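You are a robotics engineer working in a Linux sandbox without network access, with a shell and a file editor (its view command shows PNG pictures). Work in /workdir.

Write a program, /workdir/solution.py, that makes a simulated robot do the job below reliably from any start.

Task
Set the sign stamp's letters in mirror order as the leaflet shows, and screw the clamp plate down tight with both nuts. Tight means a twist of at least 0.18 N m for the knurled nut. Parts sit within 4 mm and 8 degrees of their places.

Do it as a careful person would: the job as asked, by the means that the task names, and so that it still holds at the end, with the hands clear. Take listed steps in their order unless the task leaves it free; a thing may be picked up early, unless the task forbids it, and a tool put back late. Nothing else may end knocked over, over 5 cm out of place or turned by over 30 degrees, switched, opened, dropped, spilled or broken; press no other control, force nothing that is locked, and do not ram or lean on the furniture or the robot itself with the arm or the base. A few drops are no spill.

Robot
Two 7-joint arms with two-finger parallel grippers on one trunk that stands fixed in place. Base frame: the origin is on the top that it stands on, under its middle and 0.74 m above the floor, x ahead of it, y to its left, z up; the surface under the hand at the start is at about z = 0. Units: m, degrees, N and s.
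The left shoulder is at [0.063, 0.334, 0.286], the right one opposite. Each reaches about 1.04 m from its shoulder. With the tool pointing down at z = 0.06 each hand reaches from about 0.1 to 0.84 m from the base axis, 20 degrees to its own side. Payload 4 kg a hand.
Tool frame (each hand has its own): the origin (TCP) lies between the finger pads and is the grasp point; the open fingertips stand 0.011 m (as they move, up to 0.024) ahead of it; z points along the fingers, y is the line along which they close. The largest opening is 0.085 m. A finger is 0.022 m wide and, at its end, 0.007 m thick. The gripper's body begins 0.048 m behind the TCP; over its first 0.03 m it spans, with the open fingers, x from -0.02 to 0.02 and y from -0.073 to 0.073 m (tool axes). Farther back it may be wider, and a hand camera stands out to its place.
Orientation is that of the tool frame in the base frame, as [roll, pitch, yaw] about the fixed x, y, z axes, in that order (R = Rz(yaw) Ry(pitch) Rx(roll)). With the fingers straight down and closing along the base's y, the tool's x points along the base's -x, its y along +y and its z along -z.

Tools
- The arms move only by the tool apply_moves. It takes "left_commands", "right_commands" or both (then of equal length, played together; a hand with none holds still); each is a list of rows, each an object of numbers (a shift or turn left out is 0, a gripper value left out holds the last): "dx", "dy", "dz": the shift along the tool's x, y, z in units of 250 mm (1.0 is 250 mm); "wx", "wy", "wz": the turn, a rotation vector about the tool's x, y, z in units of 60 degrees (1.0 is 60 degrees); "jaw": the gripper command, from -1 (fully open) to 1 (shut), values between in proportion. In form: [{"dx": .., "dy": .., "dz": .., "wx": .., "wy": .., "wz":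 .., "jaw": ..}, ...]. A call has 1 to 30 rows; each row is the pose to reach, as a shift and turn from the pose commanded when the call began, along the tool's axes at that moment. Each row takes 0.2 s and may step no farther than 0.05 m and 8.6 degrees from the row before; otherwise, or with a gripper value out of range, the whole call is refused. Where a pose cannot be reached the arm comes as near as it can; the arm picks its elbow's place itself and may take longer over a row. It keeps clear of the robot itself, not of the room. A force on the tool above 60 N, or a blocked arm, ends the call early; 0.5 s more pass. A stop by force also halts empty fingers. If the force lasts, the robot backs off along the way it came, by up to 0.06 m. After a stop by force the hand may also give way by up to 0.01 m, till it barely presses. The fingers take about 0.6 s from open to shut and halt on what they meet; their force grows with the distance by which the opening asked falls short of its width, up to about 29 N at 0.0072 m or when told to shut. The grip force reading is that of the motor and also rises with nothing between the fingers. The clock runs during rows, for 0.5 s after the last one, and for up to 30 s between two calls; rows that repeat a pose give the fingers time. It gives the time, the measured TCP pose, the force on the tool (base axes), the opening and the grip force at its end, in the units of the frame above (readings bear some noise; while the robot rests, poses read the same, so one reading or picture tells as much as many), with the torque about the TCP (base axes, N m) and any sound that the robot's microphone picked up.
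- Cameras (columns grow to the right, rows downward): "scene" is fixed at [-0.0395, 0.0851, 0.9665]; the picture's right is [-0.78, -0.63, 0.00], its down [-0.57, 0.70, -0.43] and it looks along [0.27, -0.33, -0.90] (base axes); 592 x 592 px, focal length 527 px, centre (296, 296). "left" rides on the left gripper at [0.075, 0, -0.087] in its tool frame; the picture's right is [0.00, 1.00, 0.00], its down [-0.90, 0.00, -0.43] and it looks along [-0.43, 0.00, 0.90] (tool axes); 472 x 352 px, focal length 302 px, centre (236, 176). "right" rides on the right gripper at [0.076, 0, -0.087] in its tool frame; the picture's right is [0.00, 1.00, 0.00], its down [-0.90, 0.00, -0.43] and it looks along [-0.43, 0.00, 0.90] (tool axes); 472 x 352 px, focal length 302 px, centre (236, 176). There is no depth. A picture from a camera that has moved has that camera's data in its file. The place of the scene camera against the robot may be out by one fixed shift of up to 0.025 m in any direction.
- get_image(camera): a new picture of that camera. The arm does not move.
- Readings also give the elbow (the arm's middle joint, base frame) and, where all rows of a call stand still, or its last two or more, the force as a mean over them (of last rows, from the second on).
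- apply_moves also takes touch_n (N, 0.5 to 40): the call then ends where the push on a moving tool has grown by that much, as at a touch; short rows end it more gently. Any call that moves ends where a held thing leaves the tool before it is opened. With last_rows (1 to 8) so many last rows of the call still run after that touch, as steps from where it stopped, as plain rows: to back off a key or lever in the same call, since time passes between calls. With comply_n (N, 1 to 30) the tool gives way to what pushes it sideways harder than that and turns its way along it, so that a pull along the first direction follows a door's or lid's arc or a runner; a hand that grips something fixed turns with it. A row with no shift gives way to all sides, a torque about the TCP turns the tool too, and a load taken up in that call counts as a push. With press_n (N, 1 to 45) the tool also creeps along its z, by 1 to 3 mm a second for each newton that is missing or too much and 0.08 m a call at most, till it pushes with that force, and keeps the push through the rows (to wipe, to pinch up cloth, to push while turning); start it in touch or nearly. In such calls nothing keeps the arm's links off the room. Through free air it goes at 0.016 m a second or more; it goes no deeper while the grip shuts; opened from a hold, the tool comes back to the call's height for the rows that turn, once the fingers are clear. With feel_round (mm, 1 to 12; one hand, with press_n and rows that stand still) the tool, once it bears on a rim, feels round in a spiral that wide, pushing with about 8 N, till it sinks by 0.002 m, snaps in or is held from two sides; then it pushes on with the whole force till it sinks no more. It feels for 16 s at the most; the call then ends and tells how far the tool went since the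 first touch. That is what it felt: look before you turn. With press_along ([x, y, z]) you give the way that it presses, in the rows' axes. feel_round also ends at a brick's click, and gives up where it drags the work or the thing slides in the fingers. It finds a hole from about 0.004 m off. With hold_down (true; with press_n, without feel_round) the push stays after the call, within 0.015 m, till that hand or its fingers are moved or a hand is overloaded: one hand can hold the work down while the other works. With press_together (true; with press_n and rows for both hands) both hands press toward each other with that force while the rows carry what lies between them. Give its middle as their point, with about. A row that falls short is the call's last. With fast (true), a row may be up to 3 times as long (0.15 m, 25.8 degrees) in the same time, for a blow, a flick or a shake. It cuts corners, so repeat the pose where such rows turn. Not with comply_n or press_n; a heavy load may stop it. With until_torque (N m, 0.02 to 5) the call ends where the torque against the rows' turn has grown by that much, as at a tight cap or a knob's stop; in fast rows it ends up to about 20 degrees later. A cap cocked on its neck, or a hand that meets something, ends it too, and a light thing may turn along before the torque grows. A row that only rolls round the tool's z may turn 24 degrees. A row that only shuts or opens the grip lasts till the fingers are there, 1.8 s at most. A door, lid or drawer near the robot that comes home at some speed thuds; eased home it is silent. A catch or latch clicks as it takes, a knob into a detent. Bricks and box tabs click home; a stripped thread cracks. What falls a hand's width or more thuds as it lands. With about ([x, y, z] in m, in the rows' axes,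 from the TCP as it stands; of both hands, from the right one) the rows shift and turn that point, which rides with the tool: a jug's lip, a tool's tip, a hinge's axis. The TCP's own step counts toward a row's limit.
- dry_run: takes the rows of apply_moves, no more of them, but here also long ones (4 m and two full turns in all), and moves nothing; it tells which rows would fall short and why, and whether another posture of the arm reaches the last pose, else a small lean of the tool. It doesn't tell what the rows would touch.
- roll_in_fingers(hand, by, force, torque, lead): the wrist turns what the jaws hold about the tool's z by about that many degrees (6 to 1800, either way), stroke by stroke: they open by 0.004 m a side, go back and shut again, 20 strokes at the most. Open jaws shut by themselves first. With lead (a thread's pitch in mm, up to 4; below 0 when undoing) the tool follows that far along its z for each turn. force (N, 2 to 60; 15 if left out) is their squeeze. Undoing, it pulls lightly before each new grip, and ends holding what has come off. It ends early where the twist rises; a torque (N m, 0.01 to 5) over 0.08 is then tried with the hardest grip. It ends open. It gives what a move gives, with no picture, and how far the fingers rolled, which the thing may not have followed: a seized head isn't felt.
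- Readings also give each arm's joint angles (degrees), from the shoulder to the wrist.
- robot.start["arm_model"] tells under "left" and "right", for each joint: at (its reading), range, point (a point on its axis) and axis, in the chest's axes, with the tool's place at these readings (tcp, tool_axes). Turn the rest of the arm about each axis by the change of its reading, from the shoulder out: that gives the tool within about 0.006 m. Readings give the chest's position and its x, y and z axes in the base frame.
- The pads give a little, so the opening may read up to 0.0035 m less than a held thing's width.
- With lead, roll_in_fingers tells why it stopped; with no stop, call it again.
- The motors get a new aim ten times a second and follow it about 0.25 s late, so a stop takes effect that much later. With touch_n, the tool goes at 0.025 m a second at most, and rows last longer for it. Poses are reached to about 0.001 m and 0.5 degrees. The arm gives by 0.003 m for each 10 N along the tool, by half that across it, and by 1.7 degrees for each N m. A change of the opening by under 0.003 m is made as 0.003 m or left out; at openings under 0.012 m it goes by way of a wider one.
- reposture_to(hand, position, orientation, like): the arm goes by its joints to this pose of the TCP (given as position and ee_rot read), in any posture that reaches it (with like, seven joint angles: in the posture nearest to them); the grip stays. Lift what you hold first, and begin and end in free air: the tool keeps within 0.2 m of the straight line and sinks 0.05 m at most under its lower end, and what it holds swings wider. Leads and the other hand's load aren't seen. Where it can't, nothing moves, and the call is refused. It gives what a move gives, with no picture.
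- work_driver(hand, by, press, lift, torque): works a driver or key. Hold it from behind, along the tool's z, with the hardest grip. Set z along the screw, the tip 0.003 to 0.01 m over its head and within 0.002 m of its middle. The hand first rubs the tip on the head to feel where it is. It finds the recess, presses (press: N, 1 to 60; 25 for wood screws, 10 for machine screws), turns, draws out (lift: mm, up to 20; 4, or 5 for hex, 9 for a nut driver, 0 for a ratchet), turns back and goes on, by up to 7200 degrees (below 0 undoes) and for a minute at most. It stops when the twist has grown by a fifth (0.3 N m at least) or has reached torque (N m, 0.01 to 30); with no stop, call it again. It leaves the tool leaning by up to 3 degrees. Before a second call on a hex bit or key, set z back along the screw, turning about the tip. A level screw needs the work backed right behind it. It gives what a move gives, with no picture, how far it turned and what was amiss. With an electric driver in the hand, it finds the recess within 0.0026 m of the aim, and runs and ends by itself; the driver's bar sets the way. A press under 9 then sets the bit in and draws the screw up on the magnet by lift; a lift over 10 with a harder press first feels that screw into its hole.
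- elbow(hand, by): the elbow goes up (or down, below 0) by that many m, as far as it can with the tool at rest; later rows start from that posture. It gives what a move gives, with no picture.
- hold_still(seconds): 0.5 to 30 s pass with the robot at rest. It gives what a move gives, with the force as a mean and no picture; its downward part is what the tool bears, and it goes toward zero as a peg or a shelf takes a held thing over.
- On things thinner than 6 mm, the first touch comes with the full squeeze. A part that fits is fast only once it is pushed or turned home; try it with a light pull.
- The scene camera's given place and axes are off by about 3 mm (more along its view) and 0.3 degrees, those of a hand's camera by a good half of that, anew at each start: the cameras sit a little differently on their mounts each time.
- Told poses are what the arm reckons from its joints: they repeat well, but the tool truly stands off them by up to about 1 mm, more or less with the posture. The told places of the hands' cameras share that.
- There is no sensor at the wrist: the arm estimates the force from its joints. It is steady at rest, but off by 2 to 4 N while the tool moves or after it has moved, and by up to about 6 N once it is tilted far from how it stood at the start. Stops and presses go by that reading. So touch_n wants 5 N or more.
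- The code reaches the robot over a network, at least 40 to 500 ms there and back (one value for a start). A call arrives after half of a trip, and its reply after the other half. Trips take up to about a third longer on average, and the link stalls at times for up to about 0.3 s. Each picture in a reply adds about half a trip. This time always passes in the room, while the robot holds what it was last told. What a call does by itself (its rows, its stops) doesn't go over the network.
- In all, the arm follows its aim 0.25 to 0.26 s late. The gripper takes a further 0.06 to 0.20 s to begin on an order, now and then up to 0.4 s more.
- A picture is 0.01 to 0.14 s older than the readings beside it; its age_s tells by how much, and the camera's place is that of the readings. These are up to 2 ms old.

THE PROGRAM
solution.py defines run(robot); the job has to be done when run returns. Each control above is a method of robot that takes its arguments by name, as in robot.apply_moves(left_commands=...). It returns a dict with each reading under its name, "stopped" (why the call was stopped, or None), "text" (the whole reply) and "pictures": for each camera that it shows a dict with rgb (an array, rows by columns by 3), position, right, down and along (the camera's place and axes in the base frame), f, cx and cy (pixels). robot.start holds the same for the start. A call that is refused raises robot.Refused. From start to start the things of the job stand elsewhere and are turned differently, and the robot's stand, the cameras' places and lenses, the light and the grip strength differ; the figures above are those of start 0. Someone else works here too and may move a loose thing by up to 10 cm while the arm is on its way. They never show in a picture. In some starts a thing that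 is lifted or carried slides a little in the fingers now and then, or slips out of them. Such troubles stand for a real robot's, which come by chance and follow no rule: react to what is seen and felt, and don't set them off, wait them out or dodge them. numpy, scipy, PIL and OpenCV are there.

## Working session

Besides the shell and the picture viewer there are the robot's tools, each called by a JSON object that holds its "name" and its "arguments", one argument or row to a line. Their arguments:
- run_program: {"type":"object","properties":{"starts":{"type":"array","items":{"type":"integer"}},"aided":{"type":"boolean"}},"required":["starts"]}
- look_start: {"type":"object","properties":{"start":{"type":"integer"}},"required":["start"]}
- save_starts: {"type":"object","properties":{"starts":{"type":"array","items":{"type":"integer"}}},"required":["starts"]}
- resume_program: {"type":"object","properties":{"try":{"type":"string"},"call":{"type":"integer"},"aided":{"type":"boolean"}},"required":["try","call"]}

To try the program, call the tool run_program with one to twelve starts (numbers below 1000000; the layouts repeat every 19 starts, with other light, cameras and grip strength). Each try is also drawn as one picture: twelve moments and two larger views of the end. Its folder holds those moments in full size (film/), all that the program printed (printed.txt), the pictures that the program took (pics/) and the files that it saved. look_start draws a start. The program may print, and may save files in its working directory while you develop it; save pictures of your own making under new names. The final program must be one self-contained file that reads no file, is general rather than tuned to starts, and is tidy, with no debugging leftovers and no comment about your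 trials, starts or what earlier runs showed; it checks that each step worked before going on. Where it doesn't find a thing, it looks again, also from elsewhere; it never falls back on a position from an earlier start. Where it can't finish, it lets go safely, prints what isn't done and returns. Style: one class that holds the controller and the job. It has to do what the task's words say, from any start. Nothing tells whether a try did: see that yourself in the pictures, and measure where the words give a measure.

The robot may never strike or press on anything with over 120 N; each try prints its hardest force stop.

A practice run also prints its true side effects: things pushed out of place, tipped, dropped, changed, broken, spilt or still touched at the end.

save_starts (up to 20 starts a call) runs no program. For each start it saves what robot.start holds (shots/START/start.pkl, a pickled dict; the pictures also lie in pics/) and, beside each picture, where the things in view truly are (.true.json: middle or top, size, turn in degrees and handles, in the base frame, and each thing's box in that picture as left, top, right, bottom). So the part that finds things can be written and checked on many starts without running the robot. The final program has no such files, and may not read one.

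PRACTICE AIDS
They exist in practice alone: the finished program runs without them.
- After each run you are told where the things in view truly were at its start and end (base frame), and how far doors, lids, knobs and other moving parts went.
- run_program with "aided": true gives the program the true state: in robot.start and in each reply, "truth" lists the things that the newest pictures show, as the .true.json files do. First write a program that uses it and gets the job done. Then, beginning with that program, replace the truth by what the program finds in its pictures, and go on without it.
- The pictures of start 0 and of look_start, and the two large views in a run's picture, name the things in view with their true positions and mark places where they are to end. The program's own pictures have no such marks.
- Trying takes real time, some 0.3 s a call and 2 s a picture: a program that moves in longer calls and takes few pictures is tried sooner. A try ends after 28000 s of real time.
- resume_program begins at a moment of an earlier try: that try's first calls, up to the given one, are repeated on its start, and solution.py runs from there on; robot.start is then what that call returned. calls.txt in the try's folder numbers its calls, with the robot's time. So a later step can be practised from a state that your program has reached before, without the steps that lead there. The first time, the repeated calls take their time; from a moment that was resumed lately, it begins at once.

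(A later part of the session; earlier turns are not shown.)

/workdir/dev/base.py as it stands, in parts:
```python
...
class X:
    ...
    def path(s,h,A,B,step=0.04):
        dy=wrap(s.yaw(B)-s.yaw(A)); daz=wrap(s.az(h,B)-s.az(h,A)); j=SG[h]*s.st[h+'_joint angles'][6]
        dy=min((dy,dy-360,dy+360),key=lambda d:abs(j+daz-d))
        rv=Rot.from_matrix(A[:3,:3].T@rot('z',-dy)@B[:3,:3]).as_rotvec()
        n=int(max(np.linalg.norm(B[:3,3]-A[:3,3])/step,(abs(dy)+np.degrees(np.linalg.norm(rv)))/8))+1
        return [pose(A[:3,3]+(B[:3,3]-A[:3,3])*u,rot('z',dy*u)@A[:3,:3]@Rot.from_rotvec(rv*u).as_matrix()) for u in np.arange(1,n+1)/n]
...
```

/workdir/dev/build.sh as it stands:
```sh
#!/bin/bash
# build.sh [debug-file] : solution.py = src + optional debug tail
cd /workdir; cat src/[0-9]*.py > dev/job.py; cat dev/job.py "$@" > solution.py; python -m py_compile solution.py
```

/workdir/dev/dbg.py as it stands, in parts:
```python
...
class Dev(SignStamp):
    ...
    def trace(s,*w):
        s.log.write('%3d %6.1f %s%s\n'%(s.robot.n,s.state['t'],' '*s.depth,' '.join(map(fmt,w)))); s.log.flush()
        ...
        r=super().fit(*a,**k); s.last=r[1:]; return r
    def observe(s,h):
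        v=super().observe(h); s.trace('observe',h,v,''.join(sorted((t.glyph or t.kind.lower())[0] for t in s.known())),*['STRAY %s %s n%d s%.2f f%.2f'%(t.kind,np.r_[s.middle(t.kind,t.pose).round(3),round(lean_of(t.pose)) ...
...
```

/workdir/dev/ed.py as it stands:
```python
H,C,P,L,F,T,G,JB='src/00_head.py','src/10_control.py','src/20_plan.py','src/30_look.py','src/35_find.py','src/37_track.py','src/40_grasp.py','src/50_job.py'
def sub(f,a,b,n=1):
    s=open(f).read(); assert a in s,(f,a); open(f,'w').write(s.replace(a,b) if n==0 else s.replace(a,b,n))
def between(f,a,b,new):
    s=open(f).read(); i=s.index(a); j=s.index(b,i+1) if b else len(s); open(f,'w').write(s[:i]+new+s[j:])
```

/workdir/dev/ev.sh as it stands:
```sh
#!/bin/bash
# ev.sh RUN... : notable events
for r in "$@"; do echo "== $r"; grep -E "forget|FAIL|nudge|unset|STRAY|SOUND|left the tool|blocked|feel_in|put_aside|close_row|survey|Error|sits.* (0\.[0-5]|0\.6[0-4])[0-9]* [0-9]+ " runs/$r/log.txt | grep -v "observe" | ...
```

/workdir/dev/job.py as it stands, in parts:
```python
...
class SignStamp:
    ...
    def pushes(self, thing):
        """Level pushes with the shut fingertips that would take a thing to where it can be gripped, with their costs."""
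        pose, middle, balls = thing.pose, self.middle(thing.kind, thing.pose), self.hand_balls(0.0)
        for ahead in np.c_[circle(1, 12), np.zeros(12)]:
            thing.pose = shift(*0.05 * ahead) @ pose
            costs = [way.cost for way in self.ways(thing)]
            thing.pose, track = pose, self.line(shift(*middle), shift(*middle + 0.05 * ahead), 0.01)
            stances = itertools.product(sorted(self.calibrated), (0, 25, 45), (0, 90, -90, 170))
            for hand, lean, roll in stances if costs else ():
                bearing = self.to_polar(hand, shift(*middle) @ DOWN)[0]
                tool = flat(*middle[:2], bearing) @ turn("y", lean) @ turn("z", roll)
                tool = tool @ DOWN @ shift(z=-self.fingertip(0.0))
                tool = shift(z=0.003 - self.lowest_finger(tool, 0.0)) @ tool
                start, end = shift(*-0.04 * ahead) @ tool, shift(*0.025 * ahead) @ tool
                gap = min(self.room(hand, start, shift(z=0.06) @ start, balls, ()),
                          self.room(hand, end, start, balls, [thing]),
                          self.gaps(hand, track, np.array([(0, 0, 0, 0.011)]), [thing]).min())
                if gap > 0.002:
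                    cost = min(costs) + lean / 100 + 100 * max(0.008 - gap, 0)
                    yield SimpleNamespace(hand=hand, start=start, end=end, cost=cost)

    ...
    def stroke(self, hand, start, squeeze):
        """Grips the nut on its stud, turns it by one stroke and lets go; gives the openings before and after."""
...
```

```bash
cd /workdir && python - <<'E'
import sys; sys.path.insert(0,'dev')
from ed import *
sub(G,'''Level pushes with the shut fingertips that would take a thing to where it can be gripped, with their costs.''','''Level pushes with the shut fingertips that would take a thing to where it can be gripped, with costs.''')
E
bash dev/build.sh; diff <(python -c "
import ast;print(ast.unparse(ast.parse(open('/workdir/dev/job_before_tidy.py').read())))") <(python -c "
import ast;print(ast.unparse(ast.parse(open('/workdir/dev/job.py').read())))") | grep -v '"""' | grep '^[<>]' | cut -c1-210 | sed -E 's/ +/ /g' | head -230
```

```text
< self.note_aim(hand, part[-1], reason or 'press_n' in options, not options and (not np.allclose(part[0], part[-1])))
> in_air = not options and (not np.allclose(part[0], part[-1]))
> self.note_aim(hand, part[-1], reason or 'press_n' in options, in_air)
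< bend = np.arccos(np.clip((x * x + y * y + z * z - UPPER_ARM ** 2 - FOREARM ** 2) / (2 * UPPER_ARM * FOREARM), -1, 1))
> cosine = (x * x + y * y + z * z - UPPER_ARM ** 2 - FOREARM ** 2) / (2 * UPPER_ARM * FOREARM)
> bend = np.arccos(np.clip(cosine, -1, 1))
< balls = [(0, 0, -0.066, 0.024), (0, 0, -0.1, 0.04), (0, 0, -0.13, 0.042), (0.05, 0, -0.115, 0.018), (0.079, 0, -0.1, 0.023)]
> balls = [(0, 0, -0.066, 0.024), (0, 0, -0.1, 0.04), (0, 0, -0.13, 0.042)]
> balls += [(0.05, 0, -0.115, 0.018), (0.079, 0, -0.1, 0.023)]
< balls = [(x, y, 0.005, 0.006) for x in (-0.005, 0.005) for y in (-0.01, 0.01)] + [(0, 0, z, 0.013) for z in (0.015, 0.026)]
> balls = [(x, y, 0.005, 0.006) for x in (-0.005, 0.005) for y in (-0.01, 0.01)]
> balls += [(0, 0, z, 0.013) for z in (0.015, 0.026)]
< rods += [(SHOULDER[other], elbow, 0.065), (elbow, wrist, 0.065), (wrist, pose[:3, 3] - 0.06 * pose[:3, 2], 0.095)]
> rods += [(SHOULDER[other], elbow, 0.065), (elbow, wrist, 0.065)]
> rods += [(wrist, pose[:3, 3] - 0.06 * pose[:3, 2], 0.095)]
< about = [thing for thing in self.things if thing.state not in ('held', 'gone') and (not any((thing is one for one in ignore)))]
> about = [thing for thing in self.known(state=('loose', 'stray', 'set', 'fixed')) if not any((thing is one for one in ignore))]
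< vias = np.array([start, end]) + np.sort(self.random.uniform(-0.6, 0.6, 2)).clip(0)[::-1, None] * np.array([end - start, start - end])
> shares = np.sort(self.random.uniform(-0.6, 0.6, 2)).clip(0)[::-1, None]
> vias = np.array([start, end]) + shares * np.array([end - start, start - end])
< return self.leaflet is None or WALL_BEHIND - carry(inv(self.leaflet.pose), [SHOULDER[hand]])[0, 1] < UPPER_ARM + 0.03
> if self.leaflet is None:
> return True
> return WALL_BEHIND - carry(inv(self.leaflet.pose), [SHOULDER[hand]])[0, 1] < UPPER_ARM + 0.03
< told[:3, :3] = Rotation.from_matrix(np.transpose([picture['right'], picture['down'], picture['along']])).as_matrix()
> axes = np.transpose([picture['right'], picture['down'], picture['along']])
> told[:3, :3] = Rotation.from_matrix(axes).as_matrix()
< parts += [self.prism(oblong(POCKET_LENGTH, POCKET_WIDTH, y)[::-1], POCKET_FLOOR, BED_TOP, 0.004, 'pocket') for y, _ in ROWS]
> pockets = [oblong(POCKET_LENGTH, POCKET_WIDTH, y)[::-1] for y, _ in ROWS]
> parts += [self.prism(pocket, POCKET_FLOOR, BED_TOP, 0.004, 'pocket') for pocket in pockets]
< parts += [self.prism(oblong(WINDOW_LENGTH, WINDOW_WIDTH, y)[::-1], 0, PLATE_THICK, 0.004, 'window') for y, _ in ROWS]
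> windows = [oblong(WINDOW_LENGTH, WINDOW_WIDTH, y)[::-1] for y, _ in ROWS]
> parts += [self.prism(window, 0, PLATE_THICK, 0.004, 'window') for window in windows]
< The bed counts with the glyphs set on it. Since stamps can slide along their row, only edges that run along it count.
> The bed counts with the glyphs set on it: with their edges along the row, since stamps can slide that way.
< edges = np.vstack([edges, more[(more[:, 15] == 2) & (abs(more[:, 3]) > 0.95)][::2] + np.r_[part.slot.place[:3, 3], np.zeros(13)]])
> more = more[(more[:, 15] == 2) & (abs(more[:, 3]) > 0.95)][::2]
> edges = np.vstack([edges, more + np.r_[part.slot.place[:3, 3], np.zeros(13)]])
< keep = np.select([role == 2, role == 1], [wall != face, wall & plain], (wall | face) & plain) & self.in_sight(view, points, boxes)
> keep = np.select([role == 2, role == 1], [wall != face, wall & plain], (wall | face) & plain)
> keep &= self.in_sight(view, points, boxes)
< offset = steps[best + 1] + np.clip(0.25 * (before - after) / np.minimum(before - 2 * top + after, -1e-06), -0.5, 0.5)
> bow = np.minimum(before - 2 * top + after, -1e-06)
> offset = steps[best + 1] + np.clip(0.25 * (before - after) / bow, -0.5, 0.5)
< pose, change = (posed(values), from_vector(values[6:] * scale[6:]) if calibrate else None)
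< return np.concatenate([((self.project(view, carry(pose, points), view.told @ mount @ change if calibrate else None) - pixels) * across).sum(axis=1) for view, (points, pixels, across, _) in zip(vie
> pose, lens = (posed(values), mount @ from_vector(values[6:] * scale[6:]) if calibrate else mount)
> return np.concatenate([((self.project(view, carry(pose, points), view.told @ lens) - pixels) * across).sum(axis=1) for view, (points, pixels, across, _) in zip(views, matches)])
< slopes = np.array([errors(guessed + step, matches) - error for step in 0.001 * np.eye(len(scale))]) / 0.001
> steps = 0.001 * np.eye(len(scale))
> slopes = np.array([errors(guessed + step, matches) - error for step in steps]) / 0.001
< fine = cv2.fillPoly(np.zeros((256, 256), np.uint8), [np.int32(ring / PATCH_STEP * 8 + 128) for ring in rings], 255)
> rings = [np.int32(ring / PATCH_STEP * 8 + 128) for ring in rings]
> fine = cv2.fillPoly(np.zeros((256, 256), np.uint8), rings, 255)
< picture = cv2.GaussianBlur(cv2.resize(fine, (32, 32), interpolation=cv2.INTER_AREA).astype(float), (0, 0), 0.8)
> picture = cv2.resize(fine, (32, 32), interpolation=cv2.INTER_AREA).astype(float)
> picture = cv2.GaussianBlur(picture, (0, 0), 0.8)
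< return cv2.fillPoly(np.zeros((8 * half, 8 * half), np.uint8), [np.int32((ring - corner) * 64 - 8) for ring in rings], 1, shift=4)
< fine = np.max([drawn(self.glyph_rings(glyph), height) for height in np.linspace(STAMP_BODY, STAMP_TOP, 4)], axis=0)
> rings = [np.int32((ring - corner) * 64 - 8) for ring in rings]
> return cv2.fillPoly(np.zeros((8 * half, 8 * half), np.uint8), rings, 1, shift=4)
> heights = np.linspace(STAMP_BODY, STAMP_TOP, 4)
> fine = np.max([drawn(self.glyph_rings(glyph), height) for height in heights], axis=0)
< wanted = cv2.GaussianBlur(cv2.resize(fine.astype(float), (2 * half, 2 * half), interpolation=cv2.INTER_AREA), (0, 0), 0.7)[face]
> wanted = cv2.resize(fine.astype(float), (2 * half, 2 * half), interpolation=cv2.INTER_AREA)
> wanted = cv2.GaussianBlur(wanted, (0, 0), 0.7)[face]
< peaks = np.flatnonzero((rounds == ndimage.maximum_filter1d(rounds, 9, mode='wrap')) & (rounds > max(0.72, scores.max() - 0.07)))
< peaks = [k for k in peaks[np.argsort(-scores[peaks])] if names[k][0] not in SAME_UPSIDE_DOWN or names[k][1] < 180]
> highest = rounds == ndimage.maximum_filter1d(rounds, 9, mode='wrap')
> peaks = np.flatnonzero(highest & (rounds > max(0.72, scores.max() - 0.07)))
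> peaks = peaks[np.argsort(-scores[peaks])]
> peaks = [k for k in peaks if names[k][0] not in SAME_UPSIDE_DOWN or names[k][1] < 180]
< stamp = self.sighting(view, 'stamp', flat(*point[:2] + offsets[k], names[k][1]), level(0.001, 4), (2.5, 1.5), names[k][0])
> guess = flat(*point[:2] + offsets[k], names[k][1])
> stamp = self.sighting(view, 'stamp', guess, level(0.001, 4), (2.5, 1.5), names[k][0])
< brass = ndimage.binary_fill_holes(cv2.morphologyEx(np.uint8(view.brass | view.glare), cv2.MORPH_CLOSE, np.ones((3, 3))))
> brass = cv2.morphologyEx(np.uint8(view.brass | view.glare), cv2.MORPH_CLOSE, np.ones((3, 3)))
> brass = ndimage.binary_fill_holes(brass)
< if nut.support > 0.6 and self.table_round(view, nut.pose, 0.024) > 0.4 and ((view.redness[pixels] > 0.35).mean() < 0.1):
> red = (view.redness[pixels] > 0.35).mean()
> if nut.support > 0.6 and self.table_round(view, nut.pose, 0.024) > 0.4 and (red < 0.1):
< thing = SimpleNamespace(kind=kind, glyph=glyph, state='loose', blur=self.pixel_size(view, guess[:3, 3]), seen_in=view.number)
> blur = self.pixel_size(view, guess[:3, 3])
> thing = SimpleNamespace(kind=kind, glyph=glyph, state='loose', blur=blur, seen_in=view.number)
< shapes.append(self.cover(view, [(pose @ GLYPH_BOX[0], GLYPH_BOX[1])], window) & (1 if facing else 1 - shapes[0]))
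> glyph = self.cover(view, [(pose @ GLYPH_BOX[0], GLYPH_BOX[1])], window)
> shapes.append(glyph & (1 if facing else 1 - shapes[0]))
< thing, views = (SimpleNamespace(kind=kind, glyph=None, state='stray', blur=SHARP, sights=sights), [sight[0] for sight in sights])
> thing = SimpleNamespace(kind=kind, glyph=None, state='stray', blur=SHARP, sights=sights)
> views = [sight[0] for sight in sights]
< thing.pose, thing.support, thing.evidence = self.fit(views, thing, guess, spread, (0.003 / size + 1, 0.002 / size + 1, 2, 1.5), about=shift(*middle))
> reaches = (0.003 / size + 1, 0.002 / size + 1, 2, 1.5)
> thing.pose, thing.support, thing.evidence = self.fit(views, thing, guess, spread, reaches, about=shift(*middle))
< return eyes[0] + rays[0] * np.linalg.lstsq(rays.T, eyes[1] - eyes[0], rcond=None)[0][0] if rays[0] @ rays[1] > -0.975 else point
> if rays[0] @ rays[1] <= -0.975:
> return point
> return eyes[0] + rays[0] * np.linalg.lstsq(rays.T, eyes[1] - eyes[0], rcond=None)[0][0]
> 
> def read_again(self, old, new, guesses, sight):
> there, starts = (self.middle(old.kind, old.pose), [])
> for pose in (new.pose, *guesses, shift(*self.middle(old.kind, new.pose) - there) @ old.pose):
> middle = self.middle(old.kind, pose)
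> starts.append(shift(*self.crossing(sight[0], middle, old.sights[0][0], there) - middle) @ pose)
> readings = [self.read_stray(old.kind, pose, [sight, *old.sights[:2]], True) for pose in (*starts, old.pose)]
> return max(readings, key=lambda thing: thing.merit)
< _, _, stats, middles = cv2.connectedComponentsWithStats(np.uint8(ndimage.binary_opening(votes[0] > 0.5, np.ones((3, 3)))))
> patches = ndimage.binary_opening(votes[0] > 0.5, np.ones((3, 3)))
> _, _, stats, middles = cv2.connectedComponentsWithStats(np.uint8(patches))
< size, whole = (self.pixel_size(view, point), min(left, top, *np.subtract(view.size, (left + width, top + height))) > 1)
< if not (whole and 0.00015 < area * size ** 2 < 0.004 and (size < 0.0014) and self.in_sight(view, point[None], backdrop)[0]):
> size = self.pixel_size(view, point)
> whole = min(left, top, *np.subtract(view.size, (left + width, top + height))) > 1
> likely = whole and 0.00015 < area * size ** 2 < 0.004 and (size < 0.0014)
> if not (likely and self.in_sight(view, point[None], backdrop)[0]):
< thing = max((self.read_stray(kind, pose, [sight], free) for pose in guesses for free in (False, True)), key=lambda thing: thing.merit)
> readings = [self.read_stray(kind, pose, [sight], free) for pose in guesses for free in (False, True)]
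> thing = max(readings, key=lambda thing: thing.merit)
< there = self.middle(kind, old.pose)
< if old.kind == kind and norm(self.project(view, there) - pixel) * size < 0.022:
< starts = [thing.pose, *guesses, shift(*self.middle(kind, thing.pose) - there) @ old.pose]
< starts = [shift(*self.crossing(view, self.middle(kind, pose), old.sights[0][0], there) - self.middle(kind, pose)) @ pose for pose in starts]
< both = max((self.read_stray(kind, pose, [sight, *old.sights[:2]], True) for pose in (*starts, old.pose)), key=lambda thing: thing.merit)
> if old.kind == kind and norm(self.project(view, self.middle(kind, old.pose)) - pixel) * size < 0.022:
> both = self.read_again(old, thing, guesses, sight)
< x, y, _ = np.moveaxis(abs(self.grid((0, 0, 0), 121, 0.004) @ turn('z', yaw)[:3, :3] - np.array(oblongs)[:, None, None, 3:] * [0, 1, 0]), -1, 0)
< kernel = sum((weight * (x[k] < length / 2) * (y[k] < width / 2) for k, (weight, length, width, _) in enumerate(oblongs)))
> square, kernel = (self.grid((0, 0, 0), 121, 0.004) @ turn('z', yaw)[:3, :3], 0)
> for weight, length, width, y in oblongs:
> kernel = kernel + weight * (abs(square[..., 0]) < length / 2) * (abs(square[..., 1] - y) < width / 2)
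< best = (float(scores.max()), flat(*points[np.unravel_index(scores.argmax(), scores.shape)][:2], yaw, rise))
> x, y, _ = points[np.unravel_index(scores.argmax(), scores.shape)]
> best = (float(scores.max()), flat(x, y, yaw, rise))
< for roll, pitch in itertools.product((0, -14, 14, -28, 28), (0, -8, 8)) if score > 0.25 and fallen and rise else ():
< slabs.append(self.sighting(view, kind, pose @ turn('x', roll) @ turn('y', pitch), [0.005, 0.005, 0.01, 6, 4, 3], reaches))
> leans = itertools.product((0, -14, 14, -28, 28), (0, -8, 8))
> for roll, pitch in leans if score > 0.25 and fallen and rise else ():
> leaning = pose @ turn('x', roll) @ turn('y', pitch)
> slabs.append(self.sighting(view, kind, leaning, [0.005, 0.005, 0.01, 6, 4, 3], reaches))
< return sum((needed - collections.Counter((thing.glyph for thing in self.known(kind, ('loose', 'held', 'set'))))).values())
> found = collections.Counter((thing.glyph for thing in self.known(kind, ('loose', 'held', 'set'))))
> return sum((needed - found).values())
< self.seen_free |= self.sample(bare, self.project(view, MAP_POINTS).reshape(-1, MAP_SHAPE[2], 2)).reshape(MAP_SHAPE) > 0.5
> pixels = self.project(view, MAP_POINTS).reshape(-1, MAP_SHAPE[2], 2)
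> self.seen_free |= self.sample(bare, pixels).reshape(MAP_SHAPE) > 0.5
< for pose, half in self.solids([thing for thing in self.known(state=('loose', 'fixed')) if thing is not self.leaflet]) + [MAST_BOX]:
> low_things = [thing for thing in self.known(state=('loose', 'fixed')) if thing is not self.leaflet]
> for pose, half in self.solids(low_things) + [MAST_BOX]:
< over_table = cv2.fillConvexPoly(np.zeros(MAP_SHAPE[:2], np.uint8), cv2.convexHull(np.int32(corners[:, ::-1])), 1) > 0
> hull = cv2.convexHull(np.int32(corners[:, ::-1]))
> over_table = cv2.fillConvexPoly(np.zeros(MAP_SHAPE[:2], np.uint8), hull, 1) > 0
< self.clutter = np.where(taken, 0.5 - ndimage.distance_transform_edt(taken), ndimage.distance_transform_edt(~taken) - 0.5) * MAP_CELL
> depth, distance = (ndimage.distance_transform_edt(taken), ndimage.distance_transform_edt(~taken))
> self.clutter = np.where(taken, 0.5 - depth, distance - 0.5) * MAP_CELL
< self.leaflet = self.replace(self.leaflet, SimpleNamespace(kind='leaflet', glyph=None, state='fixed', pose=pose, support=score))
> leaflet = SimpleNamespace(kind='leaflet', glyph=None, state='fixed', pose=pose, support=score)
> self.leaflet = self.replace(self.leaflet, leaflet)
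< self.things.append(SimpleNamespace(kind='rest', glyph=None, state='fixed', pose=self.plate.pose @ shift(z=-PLATE_ON_REST)))
> pose = self.plate.pose @ shift(z=-PLATE_ON_REST)
> self.things.append(SimpleNamespace(kind='rest', glyph=None, state='fixed', pose=pose))
< inside = np.vstack([carry(pose, np.c_[circle(0.4, 6), np.zeros(6)] * half) for pose, half in self.solids([thing])])
> ring = np.c_[circle(0.4, 6), np.zeros(6)]
> inside = np.vstack([carry(pose, ring * half) for pose, half in self.solids([thing])])
< lie = self.settled(kind, min(lies, key=lambda lie: (max(lean_of(lie @ inv(grip) @ DOWN), 54), self.awry(kind, lie))))
> lie = min(lies, key=lambda lie: (max(lean_of(lie @ inv(grip) @ DOWN), 54), self.awry(kind, lie)))
> lie = self.settled(kind, lie)
< hands = sorted(sorted(self.calibrated), key=lambda hand: abs(self.distance(hand, slot) - 0.42) + 0.1 * self.cramped(hand))
< return [hand for hand in hands if EASY_REACH[0] < self.distance(hand, slot) < EASY_REACH[1]] or hands
> far = {hand: self.distance(hand, slot) for hand in sorted(self.calibrated)}
> hands = sorted(far, key=lambda hand: abs(far[hand] - 0.42) + 0.1 * self.cramped(hand))
> return [hand for hand in hands if EASY_REACH[0] < far[hand] < EASY_REACH[1]] or hands
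< cost += lean_of(grasp @ DOWN) / 100 + 0.3 * (grasp[2, 0] < -0.1) + 100 * max(0.008 - gap, 0) + 1.5 * awry
> cost += lean_of(grasp @ DOWN) / 100 + 0.3 * (grasp[2, 0] < -0.1) + 1.5 * awry
> cost += 100 * max(0.008 - gap, 0) - 1.2 * self.in_view(hand, thing, hover)
< cost += 10 * strain + 2 * (kind == 'nut' and self.cramped(hand)) - 1.2 * self.in_view(hand, thing, hover)
> cost += 10 * strain + 2 * (kind == 'nut' and self.cramped(hand))
< ways = [way for thing in things for way in self.ways(thing, slot)] or [way for thing in things for way in self.ways(thing)]
> ways = [way for thing in things for way in self.ways(thing, slot)]
> ways = ways or [way for thing in things for way in self.ways(thing)]
< for hand, lean, roll in itertools.product(sorted(self.calibrated), (0, 25, 45), (0, 90, -90, 170)) if costs else ():
< tool = flat(*middle[:2], self.to_polar(hand, shift(*middle) @ DOWN)[0]) @ turn('y', lean) @ turn('z', roll)
> stances = itertools.product(sorted(self.calibrated), (0, 25, 45), (0, 90, -90, 170))
> for hand, lean, roll in stances if costs else ():
> bearing = self.to_polar(hand, shift(*middle) @ DOWN)[0]
> tool = flat(*middle[:2], bearing) @ turn('y', lean) @ turn('z', roll)
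< yield SimpleNamespace(hand=hand, start=start, end=end, cost=min(costs) + lean / 100 + 100 * max(0.008 - gap, 0))
> cost = min(costs) + lean / 100 + 100 * max(0.008 - gap, 0)
> yield SimpleNamespace(hand=hand, start=start, end=end, cost=cost)
< seen = any((self.observe(hand).number == thing.seen_in for hand in itertools.islice(self.overlook(thing.pose), 3)))
> stops = itertools.islice(self.overlook(thing.pose), 3)
> seen = any((self.observe(hand).number == thing.seen_in for hand in stops))
< balls = np.vstack([self.hand_balls(self.width(load.kind, load.grip) + 0.014), self.load_balls(load.kind, load.grip)])
> opening = self.width(load.kind, load.grip) + 0.014
> balls = np.vstack([self.hand_balls(opening), self.load_balls(load.kind, load.grip)])
< for spot in spots[np.argsort(norm(spots - here[:3, 3], axis=1) + 0.5 * norm(spots - self.bed.pose[:3, 3], axis=1))]:
> far = norm(spots - here[:3, 3], axis=1) + 0.5 * norm(spots - self.bed.pose[:3, 3], axis=1)
> for spot in spots[np.argsort(far)]:
< if hasattr(load, 'sights') or lean_of(load.pose) > 10 or self.observe(hand).number != load.seen_in:
> doubtful = hasattr(load, 'sights') or lean_of(load.pose) > 10
> if doubtful or self.observe(hand).number != load.seen_in:
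< rest = [(move @ pose, half) for pose, half in self.opaque(self.known('stamp', ('set',)) + self.known('nut', ('set',)))]
> small = self.known('stamp', ('set',)) + self.known('nut', ('set',))
> rest = [(move @ pose, half) for pose, half in self.opaque(small)]
< for guess, (x, y) in itertools.product((self.bed.pose, found), [(0, 0), *circle(0.0025, 4), *circle(0.006, 8)]):
> offsets = [(0, 0), *circle(0.0025, 4), *circle(0.006, 8)]
> for guess, (x, y) in itertools.product((self.bed.pose, found), offsets):
< light = self.sample(np.log(view.signal[..., 0] + 4), self.grid(np.r_[middle, 0], 2 * (half + reach) + 1, step)[..., :2])
< _, best, _, peak = cv2.minMaxLoc(np.nan_to_num(cv2.matchTemplate(light, inside, cv2.TM_CCOEFF_NORMED, mask=near)))
> pixels = self.grid(np.r_[middle, 0], 2 * (half + reach) + 1, step)[..., :2]
> light = self.sample(np.log(view.signal[..., 0] + 4), pixels)
> scores = np.nan_to_num(cv2.matchTemplate(light, inside, cv2.TM_CCOEFF_NORMED, mask=near))
> _, best, _, peak = cv2.minMaxLoc(scores)
< move = self.on_level(view, middle + (np.array(peak) - reach) * step, height) - self.on_level(view, middle, height)
> found = middle + (np.array(peak) - reach) * step
> move = self.on_level(view, found, height) - self.on_level(view, middle, height)
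< guesses, reaches = ([place @ shift(z=rise) for rise in ((0, 0.005) if is_nut or len(views) > 1 else (0,))], (6, 4, 2, 1.5))
> rises = (0, 0.005) if is_nut or len(views) > 1 else (0,)
> guesses, reaches = ([place @ shift(z=rise) for rise in rises], (6, 4, 2, 1.5))
< pose, support, count = max((self.fit(views, part, guess, spread, reaches, others) for guess in guesses), key=lambda fit: fit[1])
> fits = [self.fit(views, part, guess, spread, reaches, others) for guess in guesses]
> pose, support, count = max(fits, key=lambda fit: fit[1])
< return bool(support > 0.5 and like > 0.6 and np.all(abs(off) < [0.0055, 0.003, 0.01 if is_nut else 0.003, 5, 5, 6]))
> allowed = [0.0055, 0.003, 0.01 if is_nut else 0.003, 5, 5, 6]
> return bool(support > 0.5 and like > 0.6 and np.all(abs(off) < allowed))
< if min(above, self.lowest_finger(self.tool(hand), PLATE_WIDTH) - BED_TOP) < 0.0025 or not self.holds(hand):
> fingers = self.lowest_finger(self.tool(hand), PLATE_WIDTH) - BED_TOP
> if min(above, fingers) < 0.0025 or not self.holds(hand):
< self.wriggle(hand, slot.place, (self.height_over(hand, slot.place) + 0.002, heights[0] + 0.005), 0.001, 48)
> way_up = (self.height_over(hand, slot.place) + 0.002, heights[0] + 0.005)
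> self.wriggle(hand, slot.place, way_up, 0.001, 48)
< place = slot.place @ turn('z', yaw_of(inv(self.bed.pose) @ self.station(hand, slot) @ turn('z', -60) @ nut.grip))
```

```bash
cd /workdir && python - <<'E'
import sys; sys.path.insert(0,'dev')
from ed import *
sub('dev/dbg.py','''    def observe(s,h):''','''    def stroke(s,h,start,q):
        r=super().stroke(h,start,q); s.trace('stroke',h,r[0]*1e3,r[1]*1e3,'j',np.array(s.state[h+'_joint angles']).round(),'sq',q*1e3); return r
    def sits(s,views,p):
        r=super().sits(views,p); s.trace('sits' if r else 'SITS-NOT',r,p.kind,p.glyph,len(views),s.last); return r
    def measure_stud(s,view,place):
        g=s.bed.pose; r=super().measure_stud(view,place); s.trace('stud',r,((s.bed.pose-g)[:2,3]*1e3).round(1)); return r
    def observe(s,h):''')
sub('dev/ev.sh','forget|FAIL','forget|SITS-NOT False|FAIL')
E
bash dev/build.sh dev/dbg.py
```

```text
(no output)
```

{"name": "run_program", "arguments": {
  "starts": [58,69,65,66,75,68,67,73]
}}

```text
start 58: the program ran to its end; ended at 1011 s after 621 calls; force stops 0; side effects: none; picture: runs/035_start58/film.png
truly, at the start (base frame, m): type bed middle [0.301, 0.153, 0.018], turned -88.0 degrees; letter s stamp middle [0.144, 0.01, 0.019], turned 55.0 degrees; letter p stamp middle [0.225, 0.414, 0.019], turned -96.0 degrees; letter r stamp middle [0.498, -0.137, 0.019], turned -48.0 degrees; letter i stamp middle [0.459, 0.349, 0.019], turned -88.0 degrees; letter n stamp middle [0.36, -0.121, 0.019], turned -171.0 degrees; letter g stamp middle [0.196, 0.046, 0.019], turned -34.0 degrees; daisy stamp middle [0.323, 0.385, 0.019], turned -161.0 degrees; letter f stamp middle [0.496, 0.45, 0.019], turned 66.0 degrees; letter a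 stamp middle [0.206, 0.244, 0.019], turned 127.0 degrees; letter i stamp middle [0.123, 0.419, 0.019], turned 134.0 degrees; letter r stamp middle [0.352, -0.237, 0.019], turned -123.0 degrees; daisy stamp middle [0.268, -0.088, 0.019], turned -32.0 degrees; clamp plate middle [0.449, 0.117, 0.017], turned -85.0 degrees; knurled nut middle [0.279, 0.313, 0.005], turned -111.0 degrees; knurled nut middle [0.189, 0.138, 0.005], turned -32.0 degrees
truly, at the end (base frame, m): type bed middle [0.302, 0.148, 0.018], turned -90.0 degrees; letter s stamp middle [0.322, 0.099, 0.029], turned -90.0 degrees; letter p stamp middle [0.322, 0.119, 0.029], turned -90.0 degrees; letter r stamp middle [0.28, 0.178, 0.029], turned -90.0 degrees; letter i stamp middle [0.322, 0.158, 0.029], turned -90.0 degrees; letter n stamp middle [0.322, 0.178, 0.029], turned 90.0 degrees; letter g stamp middle [0.322, 0.197, 0.029], turned -90.0 degrees; daisy stamp middle [0.28, 0.099, 0.029], turned -90.0 degrees; letter f stamp middle [0.28, 0.119, 0.029], turned -90.0 degrees; letter a stamp middle [0.28, 0.139, 0.029], turned -90.0 degrees; letter i stamp middle [0.28, 0.159, 0.029], turned -90.0 degrees; letter r stamp middle [0.322, 0.139, 0.029], turned -90.0 degrees; daisy stamp middle [0.281, 0.198, 0.029], turned 90.0 degrees; clamp plate middle [0.301, 0.147, 0.022], turned -90.0 degrees; knurled nut middle [0.301, 0.048, 0.03], turned -64.0 degrees; knurled nut middle [0.302, 0.248, 0.03], turned -39.0 degrees
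Done: the letters are set, the plate is on and both nuts are tight.
end t 1011.0 cpu 32

start 69: the program ran to its end; ended at 1077 s after 638 calls; force stops 0; side effects: none; picture: runs/035_start69/film.png
truly, at the start (base frame, m): type bed middle [0.289, 0.197, 0.018], turned -86.0 degrees; letter s stamp middle [0.465, -0.154, 0.019], turned -130.0 degrees; letter p stamp middle [0.381, 0.522, 0.019], turned -61.0 degrees; letter r stamp middle [0.431, -0.055, 0.019], turned -168.0 degrees; letter i stamp middle [0.131, 0.22, 0.019], turned -177.0 degrees; letter n stamp middle [0.086, -0.195, 0.019], turned 54.0 degrees; letter g stamp middle [0.18, 0.012, 0.019], turned 31.0 degrees; daisy stamp middle [0.315, 0.533, 0.019], turned -169.0 degrees; letter a stamp middle [0.208, 0.462, 0.019], turned -42.0 degrees; letter i stamp middle [0.412, 0.367, 0.019], turned -154.0 degrees; letter r stamp middle [0.243, -0.013, 0.019], turned 118.0 degrees; daisy stamp middle [0.158, -0.1, 0.019], turned 101.0 degrees; clamp plate middle [0.421, 0.125, 0.017], turned -84.0 degrees; knurled nut middle [0.463, 0.359, 0.005], turned 130.0 degrees; knurled nut middle [0.193, 0.109, 0.005], turned -111.0 degrees; plate rest middle [0.421, 0.125, 0.007], turned -84.0 degrees
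truly, at the end (base frame, m): type bed middle [0.29, 0.192, 0.018], turned -87.0 degrees; letter s stamp middle [0.314, 0.143, 0.029], turned -87.0 degrees; letter p stamp middle [0.313, 0.163, 0.029], turned -87.0 degrees; letter r stamp middle [0.268, 0.22, 0.029], turned -87.0 degrees; letter i stamp middle [0.269, 0.2, 0.029], turned 93.0 degrees; letter n stamp middle [0.31, 0.221, 0.029], turned -87.0 degrees; letter g stamp middle [0.309, 0.241, 0.029], turned -87.0 degrees; daisy stamp middle [0.272, 0.141, 0.029], turned -87.0 degrees; letter f stamp middle [0.271, 0.161, 0.029], turned -87.0 degrees; letter a stamp middle [0.27, 0.18, 0.029], turned -87.0 degrees; letter i stamp middle [0.311, 0.202, 0.029], turned -87.0 degrees; letter r stamp middle [0.312, 0.182, 0.029], turned -87.0 degrees; daisy stamp middle [0.267, 0.239, 0.029], turned -87.0 degrees; clamp plate middle [0.291, 0.191, 0.022], turned -87.0 degrees; knurled nut middle [0.295, 0.092, 0.03], turned 109.0 degrees; knurled nut middle [0.286, 0.292, 0.03], turned 73.0 degrees
Done: the letters are set, the plate is on and both nuts are tight.
end t 1076.8 cpu 25

start 65: the program ran to its end; ended at 1049 s after 669 calls; force stops 0; side effects: none; picture: runs/035_start65/film.png
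truly, at the start (base frame, m): type bed middle [0.22, 0.061, 0.018], turned 102.0 degrees; letter s stamp middle [0.261, -0.119, 0.019], turned -104.0 degrees; letter p stamp middle [0.179, 0.251, 0.019], turned 155.0 degrees; letter r stamp middle [0.122, -0.126, 0.019], turned 112.0 degrees; letter i stamp middle [0.322, 0.403, 0.019], turned -88.0 degrees; letter n stamp middle [0.328, -0.125, 0.019], turned -81.0 degrees; letter g stamp middle [0.152, -0.181, 0.019], turned 74.0 degrees; letter f stamp middle [0.246, 0.4, 0.019], turned 86.0 degrees; letter a stamp middle [0.327, 0.331, 0.019], turned -165.0 degrees; letter i stamp middle [0.276, 0.348, 0.019], turned -33.0 degrees; letter r stamp middle [0.338, -0.064, 0.019], turned 12.0 degrees; daisy stamp middle [0.328, -0.247, 0.019], turned 35.0 degrees; clamp plate middle [0.371, 0.11, 0.017], turned -90.0 degrees; knurled nut middle [0.403, -0.031, 0.005], turned 40.0 degrees; knurled nut middle [0.302, -0.18, 0.005], turned 175.0 degrees; printed fair sign middle [0.546, -0.24, 0.001], turned -96.0 degrees
truly, at the end (base frame, m): type bed middle [0.22, 0.061, 0.018], turned 102.0 degrees; letter s stamp middle [0.25, 0.018, 0.029], turned -78.0 degrees; letter p stamp middle [0.246, 0.038, 0.029], turned -78.0 degrees; letter r stamp middle [0.242, 0.057, 0.029], turned -78.0 degrees; letter i stamp middle [0.238, 0.076, 0.029], turned -78.0 degrees; letter n stamp middle [0.234, 0.095, 0.029], turned 102.0 degrees; letter g stamp middle [0.23, 0.114, 0.029], turned -78.0 degrees; daisy stamp middle [0.209, 0.009, 0.029], turned 102.0 degrees; letter f stamp middle [0.205, 0.029, 0.029], turned -78.0 degrees; letter a stamp middle [0.201, 0.048, 0.029], turned -78.0 degrees; letter i stamp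 middle [0.197, 0.067, 0.029], turned -78.0 degrees; letter r stamp middle [0.193, 0.086, 0.029], turned -78.0 degrees; daisy stamp middle [0.189, 0.105, 0.029], turned -78.0 degrees; clamp plate middle [0.22, 0.061, 0.022], turned -78.0 degrees; knurled nut middle [0.2, 0.159, 0.03], turned 44.0 degrees; knurled nut middle [0.24, -0.037, 0.03], turned -106.0 degrees
Done: the letters are set, the plate is on and both nuts are tight.
end t 1049.2 cpu 29

start 66: the program ran to its end; ended at 1161 s after 656 calls; force stops 0; side effects: none; picture: runs/035_start66/film.png
truly, at the start (base frame, m): type bed middle [0.173, 0.143, 0.018], turned -157.0 degrees; letter s stamp middle [0.277, -0.234, 0.019], turned -11.0 degrees; letter p stamp middle [0.356, 0.353, 0.019], turned 124.0 degrees; letter r stamp middle [0.326, -0.285, 0.019], turned 54.0 degrees; letter i stamp middle [0.339, 0.29, 0.019], turned 175.0 degrees; letter n stamp middle [0.258, -0.163, 0.019], turned -121.0 degrees; letter g stamp middle [0.203, -0.053, 0.019], turned 122.0 degrees; daisy stamp middle [0.203, 0.274, 0.019], turned -142.0 degrees; letter f stamp middle [0.23, 0.354, 0.019], turned 104.0 degrees; letter a stamp middle [0.399, 0.471, 0.019], turned -158.0 degrees; letter i stamp middle [0.44, 0.335, 0.019], turned -66.0 degrees; letter r stamp middle [0.052, -0.087, 0.019], turned -142.0 degrees; daisy stamp middle [0.301, -0.012, 0.019], turned -72.0 degrees; clamp plate middle [0.389, 0.062, 0.017], turned -89.0 degrees; knurled nut middle [0.354, 0.241, 0.005], turned -33.0 degrees; knurled nut middle [0.31, -0.095, 0.005], turned 70.0 degrees
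truly, at the end (base frame, m): type bed middle [0.174, 0.144, 0.018], turned -157.0 degrees; letter s stamp middle [0.138, 0.107, 0.029], turned -157.0 degrees; letter p stamp middle [0.156, 0.114, 0.029], turned -157.0 degrees; letter r stamp middle [0.175, 0.122, 0.029], turned -157.0 degrees; letter i stamp middle [0.193, 0.129, 0.029], turned -157.0 degrees; letter n stamp middle [0.211, 0.137, 0.029], turned -157.0 degrees; letter g stamp middle [0.229, 0.145, 0.029], turned -157.0 degrees; daisy stamp middle [0.121, 0.145, 0.029], turned -157.0 degrees; letter f stamp middle [0.14, 0.153, 0.029], turned -157.0 degrees; letter a stamp middle [0.158, 0.161, 0.029], turned -157.0 degrees; letter i stamp middle [0.176, 0.168, 0.029], turned -157.0 degrees; letter r stamp middle [0.195, 0.176, 0.029], turned -157.0 degrees; daisy stamp middle [0.213, 0.183, 0.029], turned 23.0 degrees; clamp plate middle [0.175, 0.145, 0.022], turned -157.0 degrees; knurled nut middle [0.082, 0.106, 0.03], turned 78.0 degrees; knurled nut middle [0.267, 0.183, 0.03], turned 131.0 degrees
Done: the letters are set, the plate is on and both nuts are tight.
end t 1160.8 cpu 42

start 75: the program ran to its end; ended at 1116 s after 676 calls; force stops 0; side effects: none; picture: runs/035_start75/film.png
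truly, at the start (base frame, m): type bed middle [0.174, 0.016, 0.018], turned 104.0 degrees; letter s stamp middle [0.463, -0.111, 0.019], turned 156.0 degrees; letter p stamp middle [0.278, 0.197, 0.019], turned 1.0 degrees; letter r stamp middle [0.195, -0.251, 0.019], turned -137.0 degrees; letter i stamp middle [0.316, 0.116, 0.019], turned -177.0 degrees; letter n stamp middle [0.501, -0.216, 0.019], turned -44.0 degrees; letter g stamp middle [0.282, -0.162, 0.019], turned 120.0 degrees; daisy stamp middle [0.144, 0.176, 0.019], turned 74.0 degrees; letter f stamp middle [0.238, 0.391, 0.019], turned -55.0 degrees; letter a stamp middle [0.46, 0.273, 0.019], turned -110.0 degrees; letter i stamp middle [0.393, 0.396, 0.019], turned 154.0 degrees; letter r stamp middle [0.33, -0.213, 0.019], turned -67.0 degrees; daisy stamp middle [0.319, -0.01, 0.019], turned -174.0 degrees; clamp plate middle [0.42, 0.048, 0.017], turned -90.0 degrees; knurled nut middle [0.332, 0.227, 0.005], turned -13.0 degrees; knurled nut middle [0.524, -0.152, 0.005], turned -5.0 degrees
truly, at the end (base frame, m): type bed middle [0.174, 0.015, 0.018], turned 104.0 degrees; letter s stamp middle [0.206, -0.028, 0.029], turned -76.0 degrees; letter p stamp middle [0.201, -0.009, 0.029], turned -76.0 degrees; letter r stamp middle [0.146, 0.038, 0.029], turned -76.0 degrees; letter i stamp middle [0.192, 0.029, 0.029], turned -76.0 degrees; letter n stamp middle [0.187, 0.048, 0.029], turned 104.0 degrees; letter g stamp middle [0.183, 0.067, 0.029], turned -76.0 degrees; daisy stamp middle [0.165, -0.038, 0.029], turned 104.0 degrees; letter f stamp middle [0.16, -0.019, 0.029], turned -76.0 degrees; letter a stamp middle [0.156, 0.0, 0.029], turned -76.0 degrees; letter i stamp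 middle [0.151, 0.019, 0.029], turned 104.0 degrees; letter r stamp middle [0.196, 0.01, 0.029], turned -76.0 degrees; daisy stamp middle [0.142, 0.057, 0.029], turned -76.0 degrees; clamp plate middle [0.174, 0.014, 0.022], turned -76.0 degrees; knurled nut middle [0.198, -0.083, 0.03], turned 48.0 degrees; knurled nut middle [0.15, 0.112, 0.03], turned -17.0 degrees
Done: the letters are set, the plate is on and both nuts are tight.
end t 1115.5 cpu 31

start 68: the program ran to its end; ended at 1162 s after 633 calls; force stops 0; side effects: none; picture: runs/035_start68/film.png
truly, at the start (base frame, m): type bed middle [0.314, 0.126, 0.018], turned 90.0 degrees; letter s stamp middle [0.157, -0.146, 0.019], turned 131.0 degrees; letter p stamp middle [0.381, 0.374, 0.019], turned 54.0 degrees; letter r stamp middle [0.416, -0.332, 0.019], turned -97.0 degrees; letter i stamp middle [0.425, 0.217, 0.019], turned -68.0 degrees; letter n stamp middle [0.403, -0.194, 0.019], turned -101.0 degrees; letter g stamp middle [0.274, -0.067, 0.019], turned 153.0 degrees; daisy stamp middle [0.339, 0.304, 0.019], turned 115.0 degrees; letter f stamp middle [0.504, 0.325, 0.019], turned -25.0 degrees; letter a stamp middle [0.401, 0.306, 0.019], turned 52.0 degrees; letter i stamp middle [0.235, 0.425, 0.019], turned 97.0 degrees; daisy stamp middle [0.362, -0.12, 0.019], turned 154.0 degrees; clamp plate middle [0.435, 0.063, 0.017], turned -87.0 degrees; knurled nut middle [0.225, 0.067, 0.005], turned 178.0 degrees; knurled nut middle [0.1, -0.072, 0.005], turned -79.0 degrees; leaflet middle [0.615, 0.06, 0.133], turned -90.0 degrees
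truly, at the end (base frame, m): type bed middle [0.313, 0.121, 0.018], turned 90.0 degrees; letter s stamp middle [0.334, 0.071, 0.029], turned -90.0 degrees; letter p stamp middle [0.334, 0.091, 0.029], turned -90.0 degrees; letter r stamp middle [0.334, 0.11, 0.029], turned -90.0 degrees; letter i stamp middle [0.334, 0.13, 0.029], turned -90.0 degrees; letter n stamp middle [0.334, 0.15, 0.029], turned 90.0 degrees; letter g stamp middle [0.334, 0.169, 0.029], turned -90.0 degrees; daisy stamp middle [0.292, 0.169, 0.029], turned 90.0 degrees; letter f stamp middle [0.292, 0.091, 0.029], turned -90.0 degrees; letter a stamp middle [0.292, 0.11, 0.029], turned -90.0 degrees; letter i stamp middle [0.292, 0.13, 0.029], turned -90.0 degrees; letter r stamp middle [0.292, 0.149, 0.029], turned -90.0 degrees; daisy stamp middle [0.293, 0.071, 0.029], turned -90.0 degrees; clamp plate middle [0.314, 0.12, 0.022], turned -90.0 degrees; knurled nut middle [0.314, 0.021, 0.03], turned -100.0 degrees; knurled nut middle [0.313, 0.221, 0.03], turned 43.0 degrees
Done: the letters are set, the plate is on and both nuts are tight.
end t 1161.9 cpu 36

start 67: the program ran to its end; ended at 979 s after 594 calls; force stops 0; side effects: none; picture: runs/035_start67/film.png
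truly, at the start (base frame, m): type bed middle [0.28, -0.113, 0.018], turned -88.0 degrees; letter s stamp middle [0.193, -0.292, 0.019], turned 68.0 degrees; letter p stamp middle [0.264, 0.124, 0.019], turned -168.0 degrees; letter r stamp middle [0.393, -0.225, 0.019], turned -170.0 degrees; letter i stamp middle [0.417, 0.101, 0.019], turned -179.0 degrees; letter n stamp middle [0.174, -0.233, 0.019], turned -63.0 degrees; letter g stamp middle [0.392, -0.393, 0.019], turned 77.0 degrees; daisy stamp middle [0.409, 0.221, 0.019], turned 142.0 degrees; letter f stamp middle [0.259, 0.053, 0.019], turned -153.0 degrees; letter i stamp middle [0.194, -0.1, 0.019], turned -97.0 degrees; letter r stamp middle [0.282, -0.407, 0.019], turned -131.0 degrees; daisy stamp middle [0.313, -0.318, 0.019], turned -12.0 degrees; clamp plate middle [0.401, -0.069, 0.017], turned -97.0 degrees; knurled nut middle [0.175, 0.174, 0.005], turned -127.0 degrees; knurled nut middle [0.162, -0.155, 0.005], turned -57.0 degrees; plate rest middle [0.401, -0.069, 0.007], turned -97.0 degrees
truly, at the end (base frame, m): type bed middle [0.28, -0.111, 0.018], turned -88.0 degrees; letter s stamp middle [0.302, -0.159, 0.029], turned -88.0 degrees; letter p stamp middle [0.302, -0.139, 0.029], turned -88.0 degrees; letter r stamp middle [0.301, -0.119, 0.029], turned -88.0 degrees; letter i stamp middle [0.259, -0.1, 0.029], turned -88.0 degrees; letter n stamp middle [0.3, -0.08, 0.029], turned 92.0 degrees; letter g stamp middle [0.3, -0.06, 0.029], turned -88.0 degrees; daisy stamp middle [0.258, -0.061, 0.029], turned 92.0 degrees; letter f stamp middle [0.26, -0.14, 0.029], turned -88.0 degrees; letter a stamp middle [0.259, -0.12, 0.029], turned -88.0 degrees; letter i stamp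 middle [0.301, -0.099, 0.029], turned 92.0 degrees; letter r stamp middle [0.258, -0.081, 0.029], turned -88.0 degrees; daisy stamp middle [0.26, -0.161, 0.029], turned 92.0 degrees; clamp plate middle [0.28, -0.111, 0.022], turned -88.0 degrees; knurled nut middle [0.277, -0.011, 0.03], turned -146.0 degrees; knurled nut middle [0.283, -0.211, 0.03], turned -135.0 degrees
Done: the letters are set, the plate is on and both nuts are tight.
end t 979.0 cpu 37

start 73: the program ran to its end; ended at 1058 s after 660 calls; force stops 0; side effects: none; picture: runs/035_start73/film.png
truly, at the start (base frame, m): type bed middle [0.252, -0.065, 0.018], turned -89.0 degrees; letter p stamp middle [0.382, 0.079, 0.019], turned -71.0 degrees; letter r stamp middle [0.243, -0.415, 0.019], turned -168.0 degrees; letter n stamp middle [0.079, -0.088, 0.019], turned 25.0 degrees; letter g stamp middle [0.271, -0.277, 0.019], turned 24.0 degrees; letter f stamp middle [0.4, 0.12, 0.019], turned 92.0 degrees; letter a stamp middle [0.364, 0.178, 0.019], turned 36.0 degrees; letter i stamp middle [0.445, 0.255, 0.019], turned 176.0 degrees; letter r stamp middle [-0.016, -0.36, 0.019], turned 158.0 degrees; daisy stamp middle [0.203, -0.323, 0.019], turned -178.0 degrees; clamp plate middle [0.363, -0.121, 0.017], turned -87.0 degrees; knurled nut middle [0.206, 0.123, 0.005], turned 50.0 degrees; knurled nut middle [0.025, -0.139, 0.005], turned -50.0 degrees; leaflet middle [0.555, -0.057, 0.133], turned -92.0 degrees; plate rest middle [0.363, -0.121, 0.007], turned -87.0 degrees; printed fair sign middle [0.546, -0.44, 0.001], turned -96.0 degrees
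truly, at the end (base frame, m): type bed middle [0.253, -0.063, 0.018], turned -90.0 degrees; letter s stamp middle [0.274, -0.111, 0.029], turned -90.0 degrees; letter p stamp middle [0.274, -0.091, 0.029], turned -90.0 degrees; letter r stamp middle [0.274, -0.071, 0.029], turned -90.0 degrees; letter i stamp middle [0.232, -0.052, 0.029], turned -90.0 degrees; letter n stamp middle [0.274, -0.032, 0.029], turned 90.0 degrees; letter g stamp middle [0.274, -0.013, 0.029], turned -90.0 degrees; daisy stamp middle [0.232, -0.111, 0.029], turned 90.0 degrees; letter f stamp middle [0.232, -0.091, 0.029], turned -90.0 degrees; letter a stamp middle [0.232, -0.072, 0.029], turned -90.0 degrees; letter i stamp middle [0.274, -0.052, 0.029], turned -90.0 degrees; letter r stamp middle [0.232, -0.032, 0.029], turned -90.0 degrees; daisy stamp middle [0.232, -0.013, 0.029], turned -90.0 degrees; clamp plate middle [0.253, -0.062, 0.022], turned -90.0 degrees; knurled nut middle [0.252, 0.037, 0.03], turned 54.0 degrees; knurled nut middle [0.253, -0.163, 0.03], turned -114.0 degrees
Done: the letters are set, the plate is on and both nuts are tight.
end t 1058.0 cpu 27
```

```bash
cd /workdir && ls runs/035_start69 && bash dev/ev.sh $(cd runs; ls -d 035_*) ; for r in runs/035_*; do echo $r; grep -E "stroke" $r/log.txt | awk '{print $4}' | uniq -c | tr '\n' ' '; echo; done
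```

```text
calls.txt
film
film.png
log.txt
pics
printed.txt
snaps.pkl
solution.py
views.pkl
== 035_start58
 2 4.3 survey
139 199.6 put_aside right the P stamp of the upper row
224 321.7 close_row right the R stamp of the lower row
244 351.4 put_aside left the I stamp of the lower row
== 035_start65
 2 4.0 survey
 81 108.2 forget stamp:N:held
 83 111.0 FAILED take
269 374.6 put_aside left the F stamp of the lower row
305 424.6 put_aside left the daisy stamp of the lower row
307 431.3 play left 30 STOP 27 the held thing left the tool; 
307 431.3 FLY FAIL left P(0.1123 0.2029 0.0987 y150.9 l35.0)
307 431.3 forget stamp:daisy:held
326 455.5 put_aside left
334 464.4 forget stamp:None:loose
348 484.3 put_aside right
357 501.2 forget stamp:None:loose
== 035_start66
 2 4.7 survey
142 233.8 put_aside left the P stamp of the upper row
180 297.4 put_aside right the S stamp of the upper row
234 382.4 put_aside right the R stamp of the lower row
270 446.5 put_aside left the I stamp of the lower row
309 508.7 put_aside left the A stamp of the lower row
== 035_start67
 2 3.9 survey
202 305.0 put_aside right the R stamp of the lower row
243 363.0 feel_in right 2
== 035_start68
 2 4.0 survey
201 354.1 put_aside left the R stamp of the lower row
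236 407.2 put_aside left the I stamp of the lower row
262 443.1 close_row left the I stamp of the lower row
267 452.7 feel_in left 2
== 035_start69
 2 4.0 survey
196 264.1 feel_in right 2
215 304.8 feel_in right 2
231 341.0 put_aside left the A stamp of the lower row
266 381.8 put_aside left the F stamp of the lower row
285 409.5 put_aside left the F stamp of the lower row
304 432.6 feel_in left 2
325 484.7 feel_in left 2
== 035_start73
 2 3.9 survey
126 172.3 put_aside left the R stamp of the upper row
179 238.1 put_aside left the S stamp of the upper row
227 296.9 DRY FAIL right [-45.2, 0.31, 0.34, -100.0, 0.21, 0.06] [-122.34, 0.3, 0.04, -168.84, -9.29, 47.09]
228 296.9 DRY FAIL right [-45.2, 0.31, 0.34, -100.0, 0.21, 0.06] [-122.34, 0.3, 0.04, -168.84, -9.29, 47.09]
239 314.0 put_aside right the R stamp of the lower row
311 448.6 feel_in right 2
344 503.5 put_aside right the daisy stamp of the lower row
== 035_start75
 2 4.7 survey
 89 139.9 play right 28 STOP 6 the held thing left the tool; 
 89 139.9 FLY FAIL right P(0.1878 0.0454 0.1058 y-76.4 l0.0)
 89 139.9 forget stamp:N:held
 89 139.9 FAILED seat_stamp
100 154.1 put_aside right
108 163.8 forget stamp:None:loose
120 184.6 put_aside right
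129 200.9 forget stamp:None:loose
258 395.8 put_aside right the R stamp of the lower row
332 506.6 put_aside left the F stamp of the lower row
runs/035_start58
     46 right 
runs/035_start65
     45 right 
runs/035_start66
     45 right 
runs/035_start67
     22 right      21 left       3 right 
runs/035_start68
     50 right 
runs/035_start69
     22 right      20 left       3 right 
runs/035_start73
     20 right      21 left       4 right 
runs/035_start75
     49 right 
```

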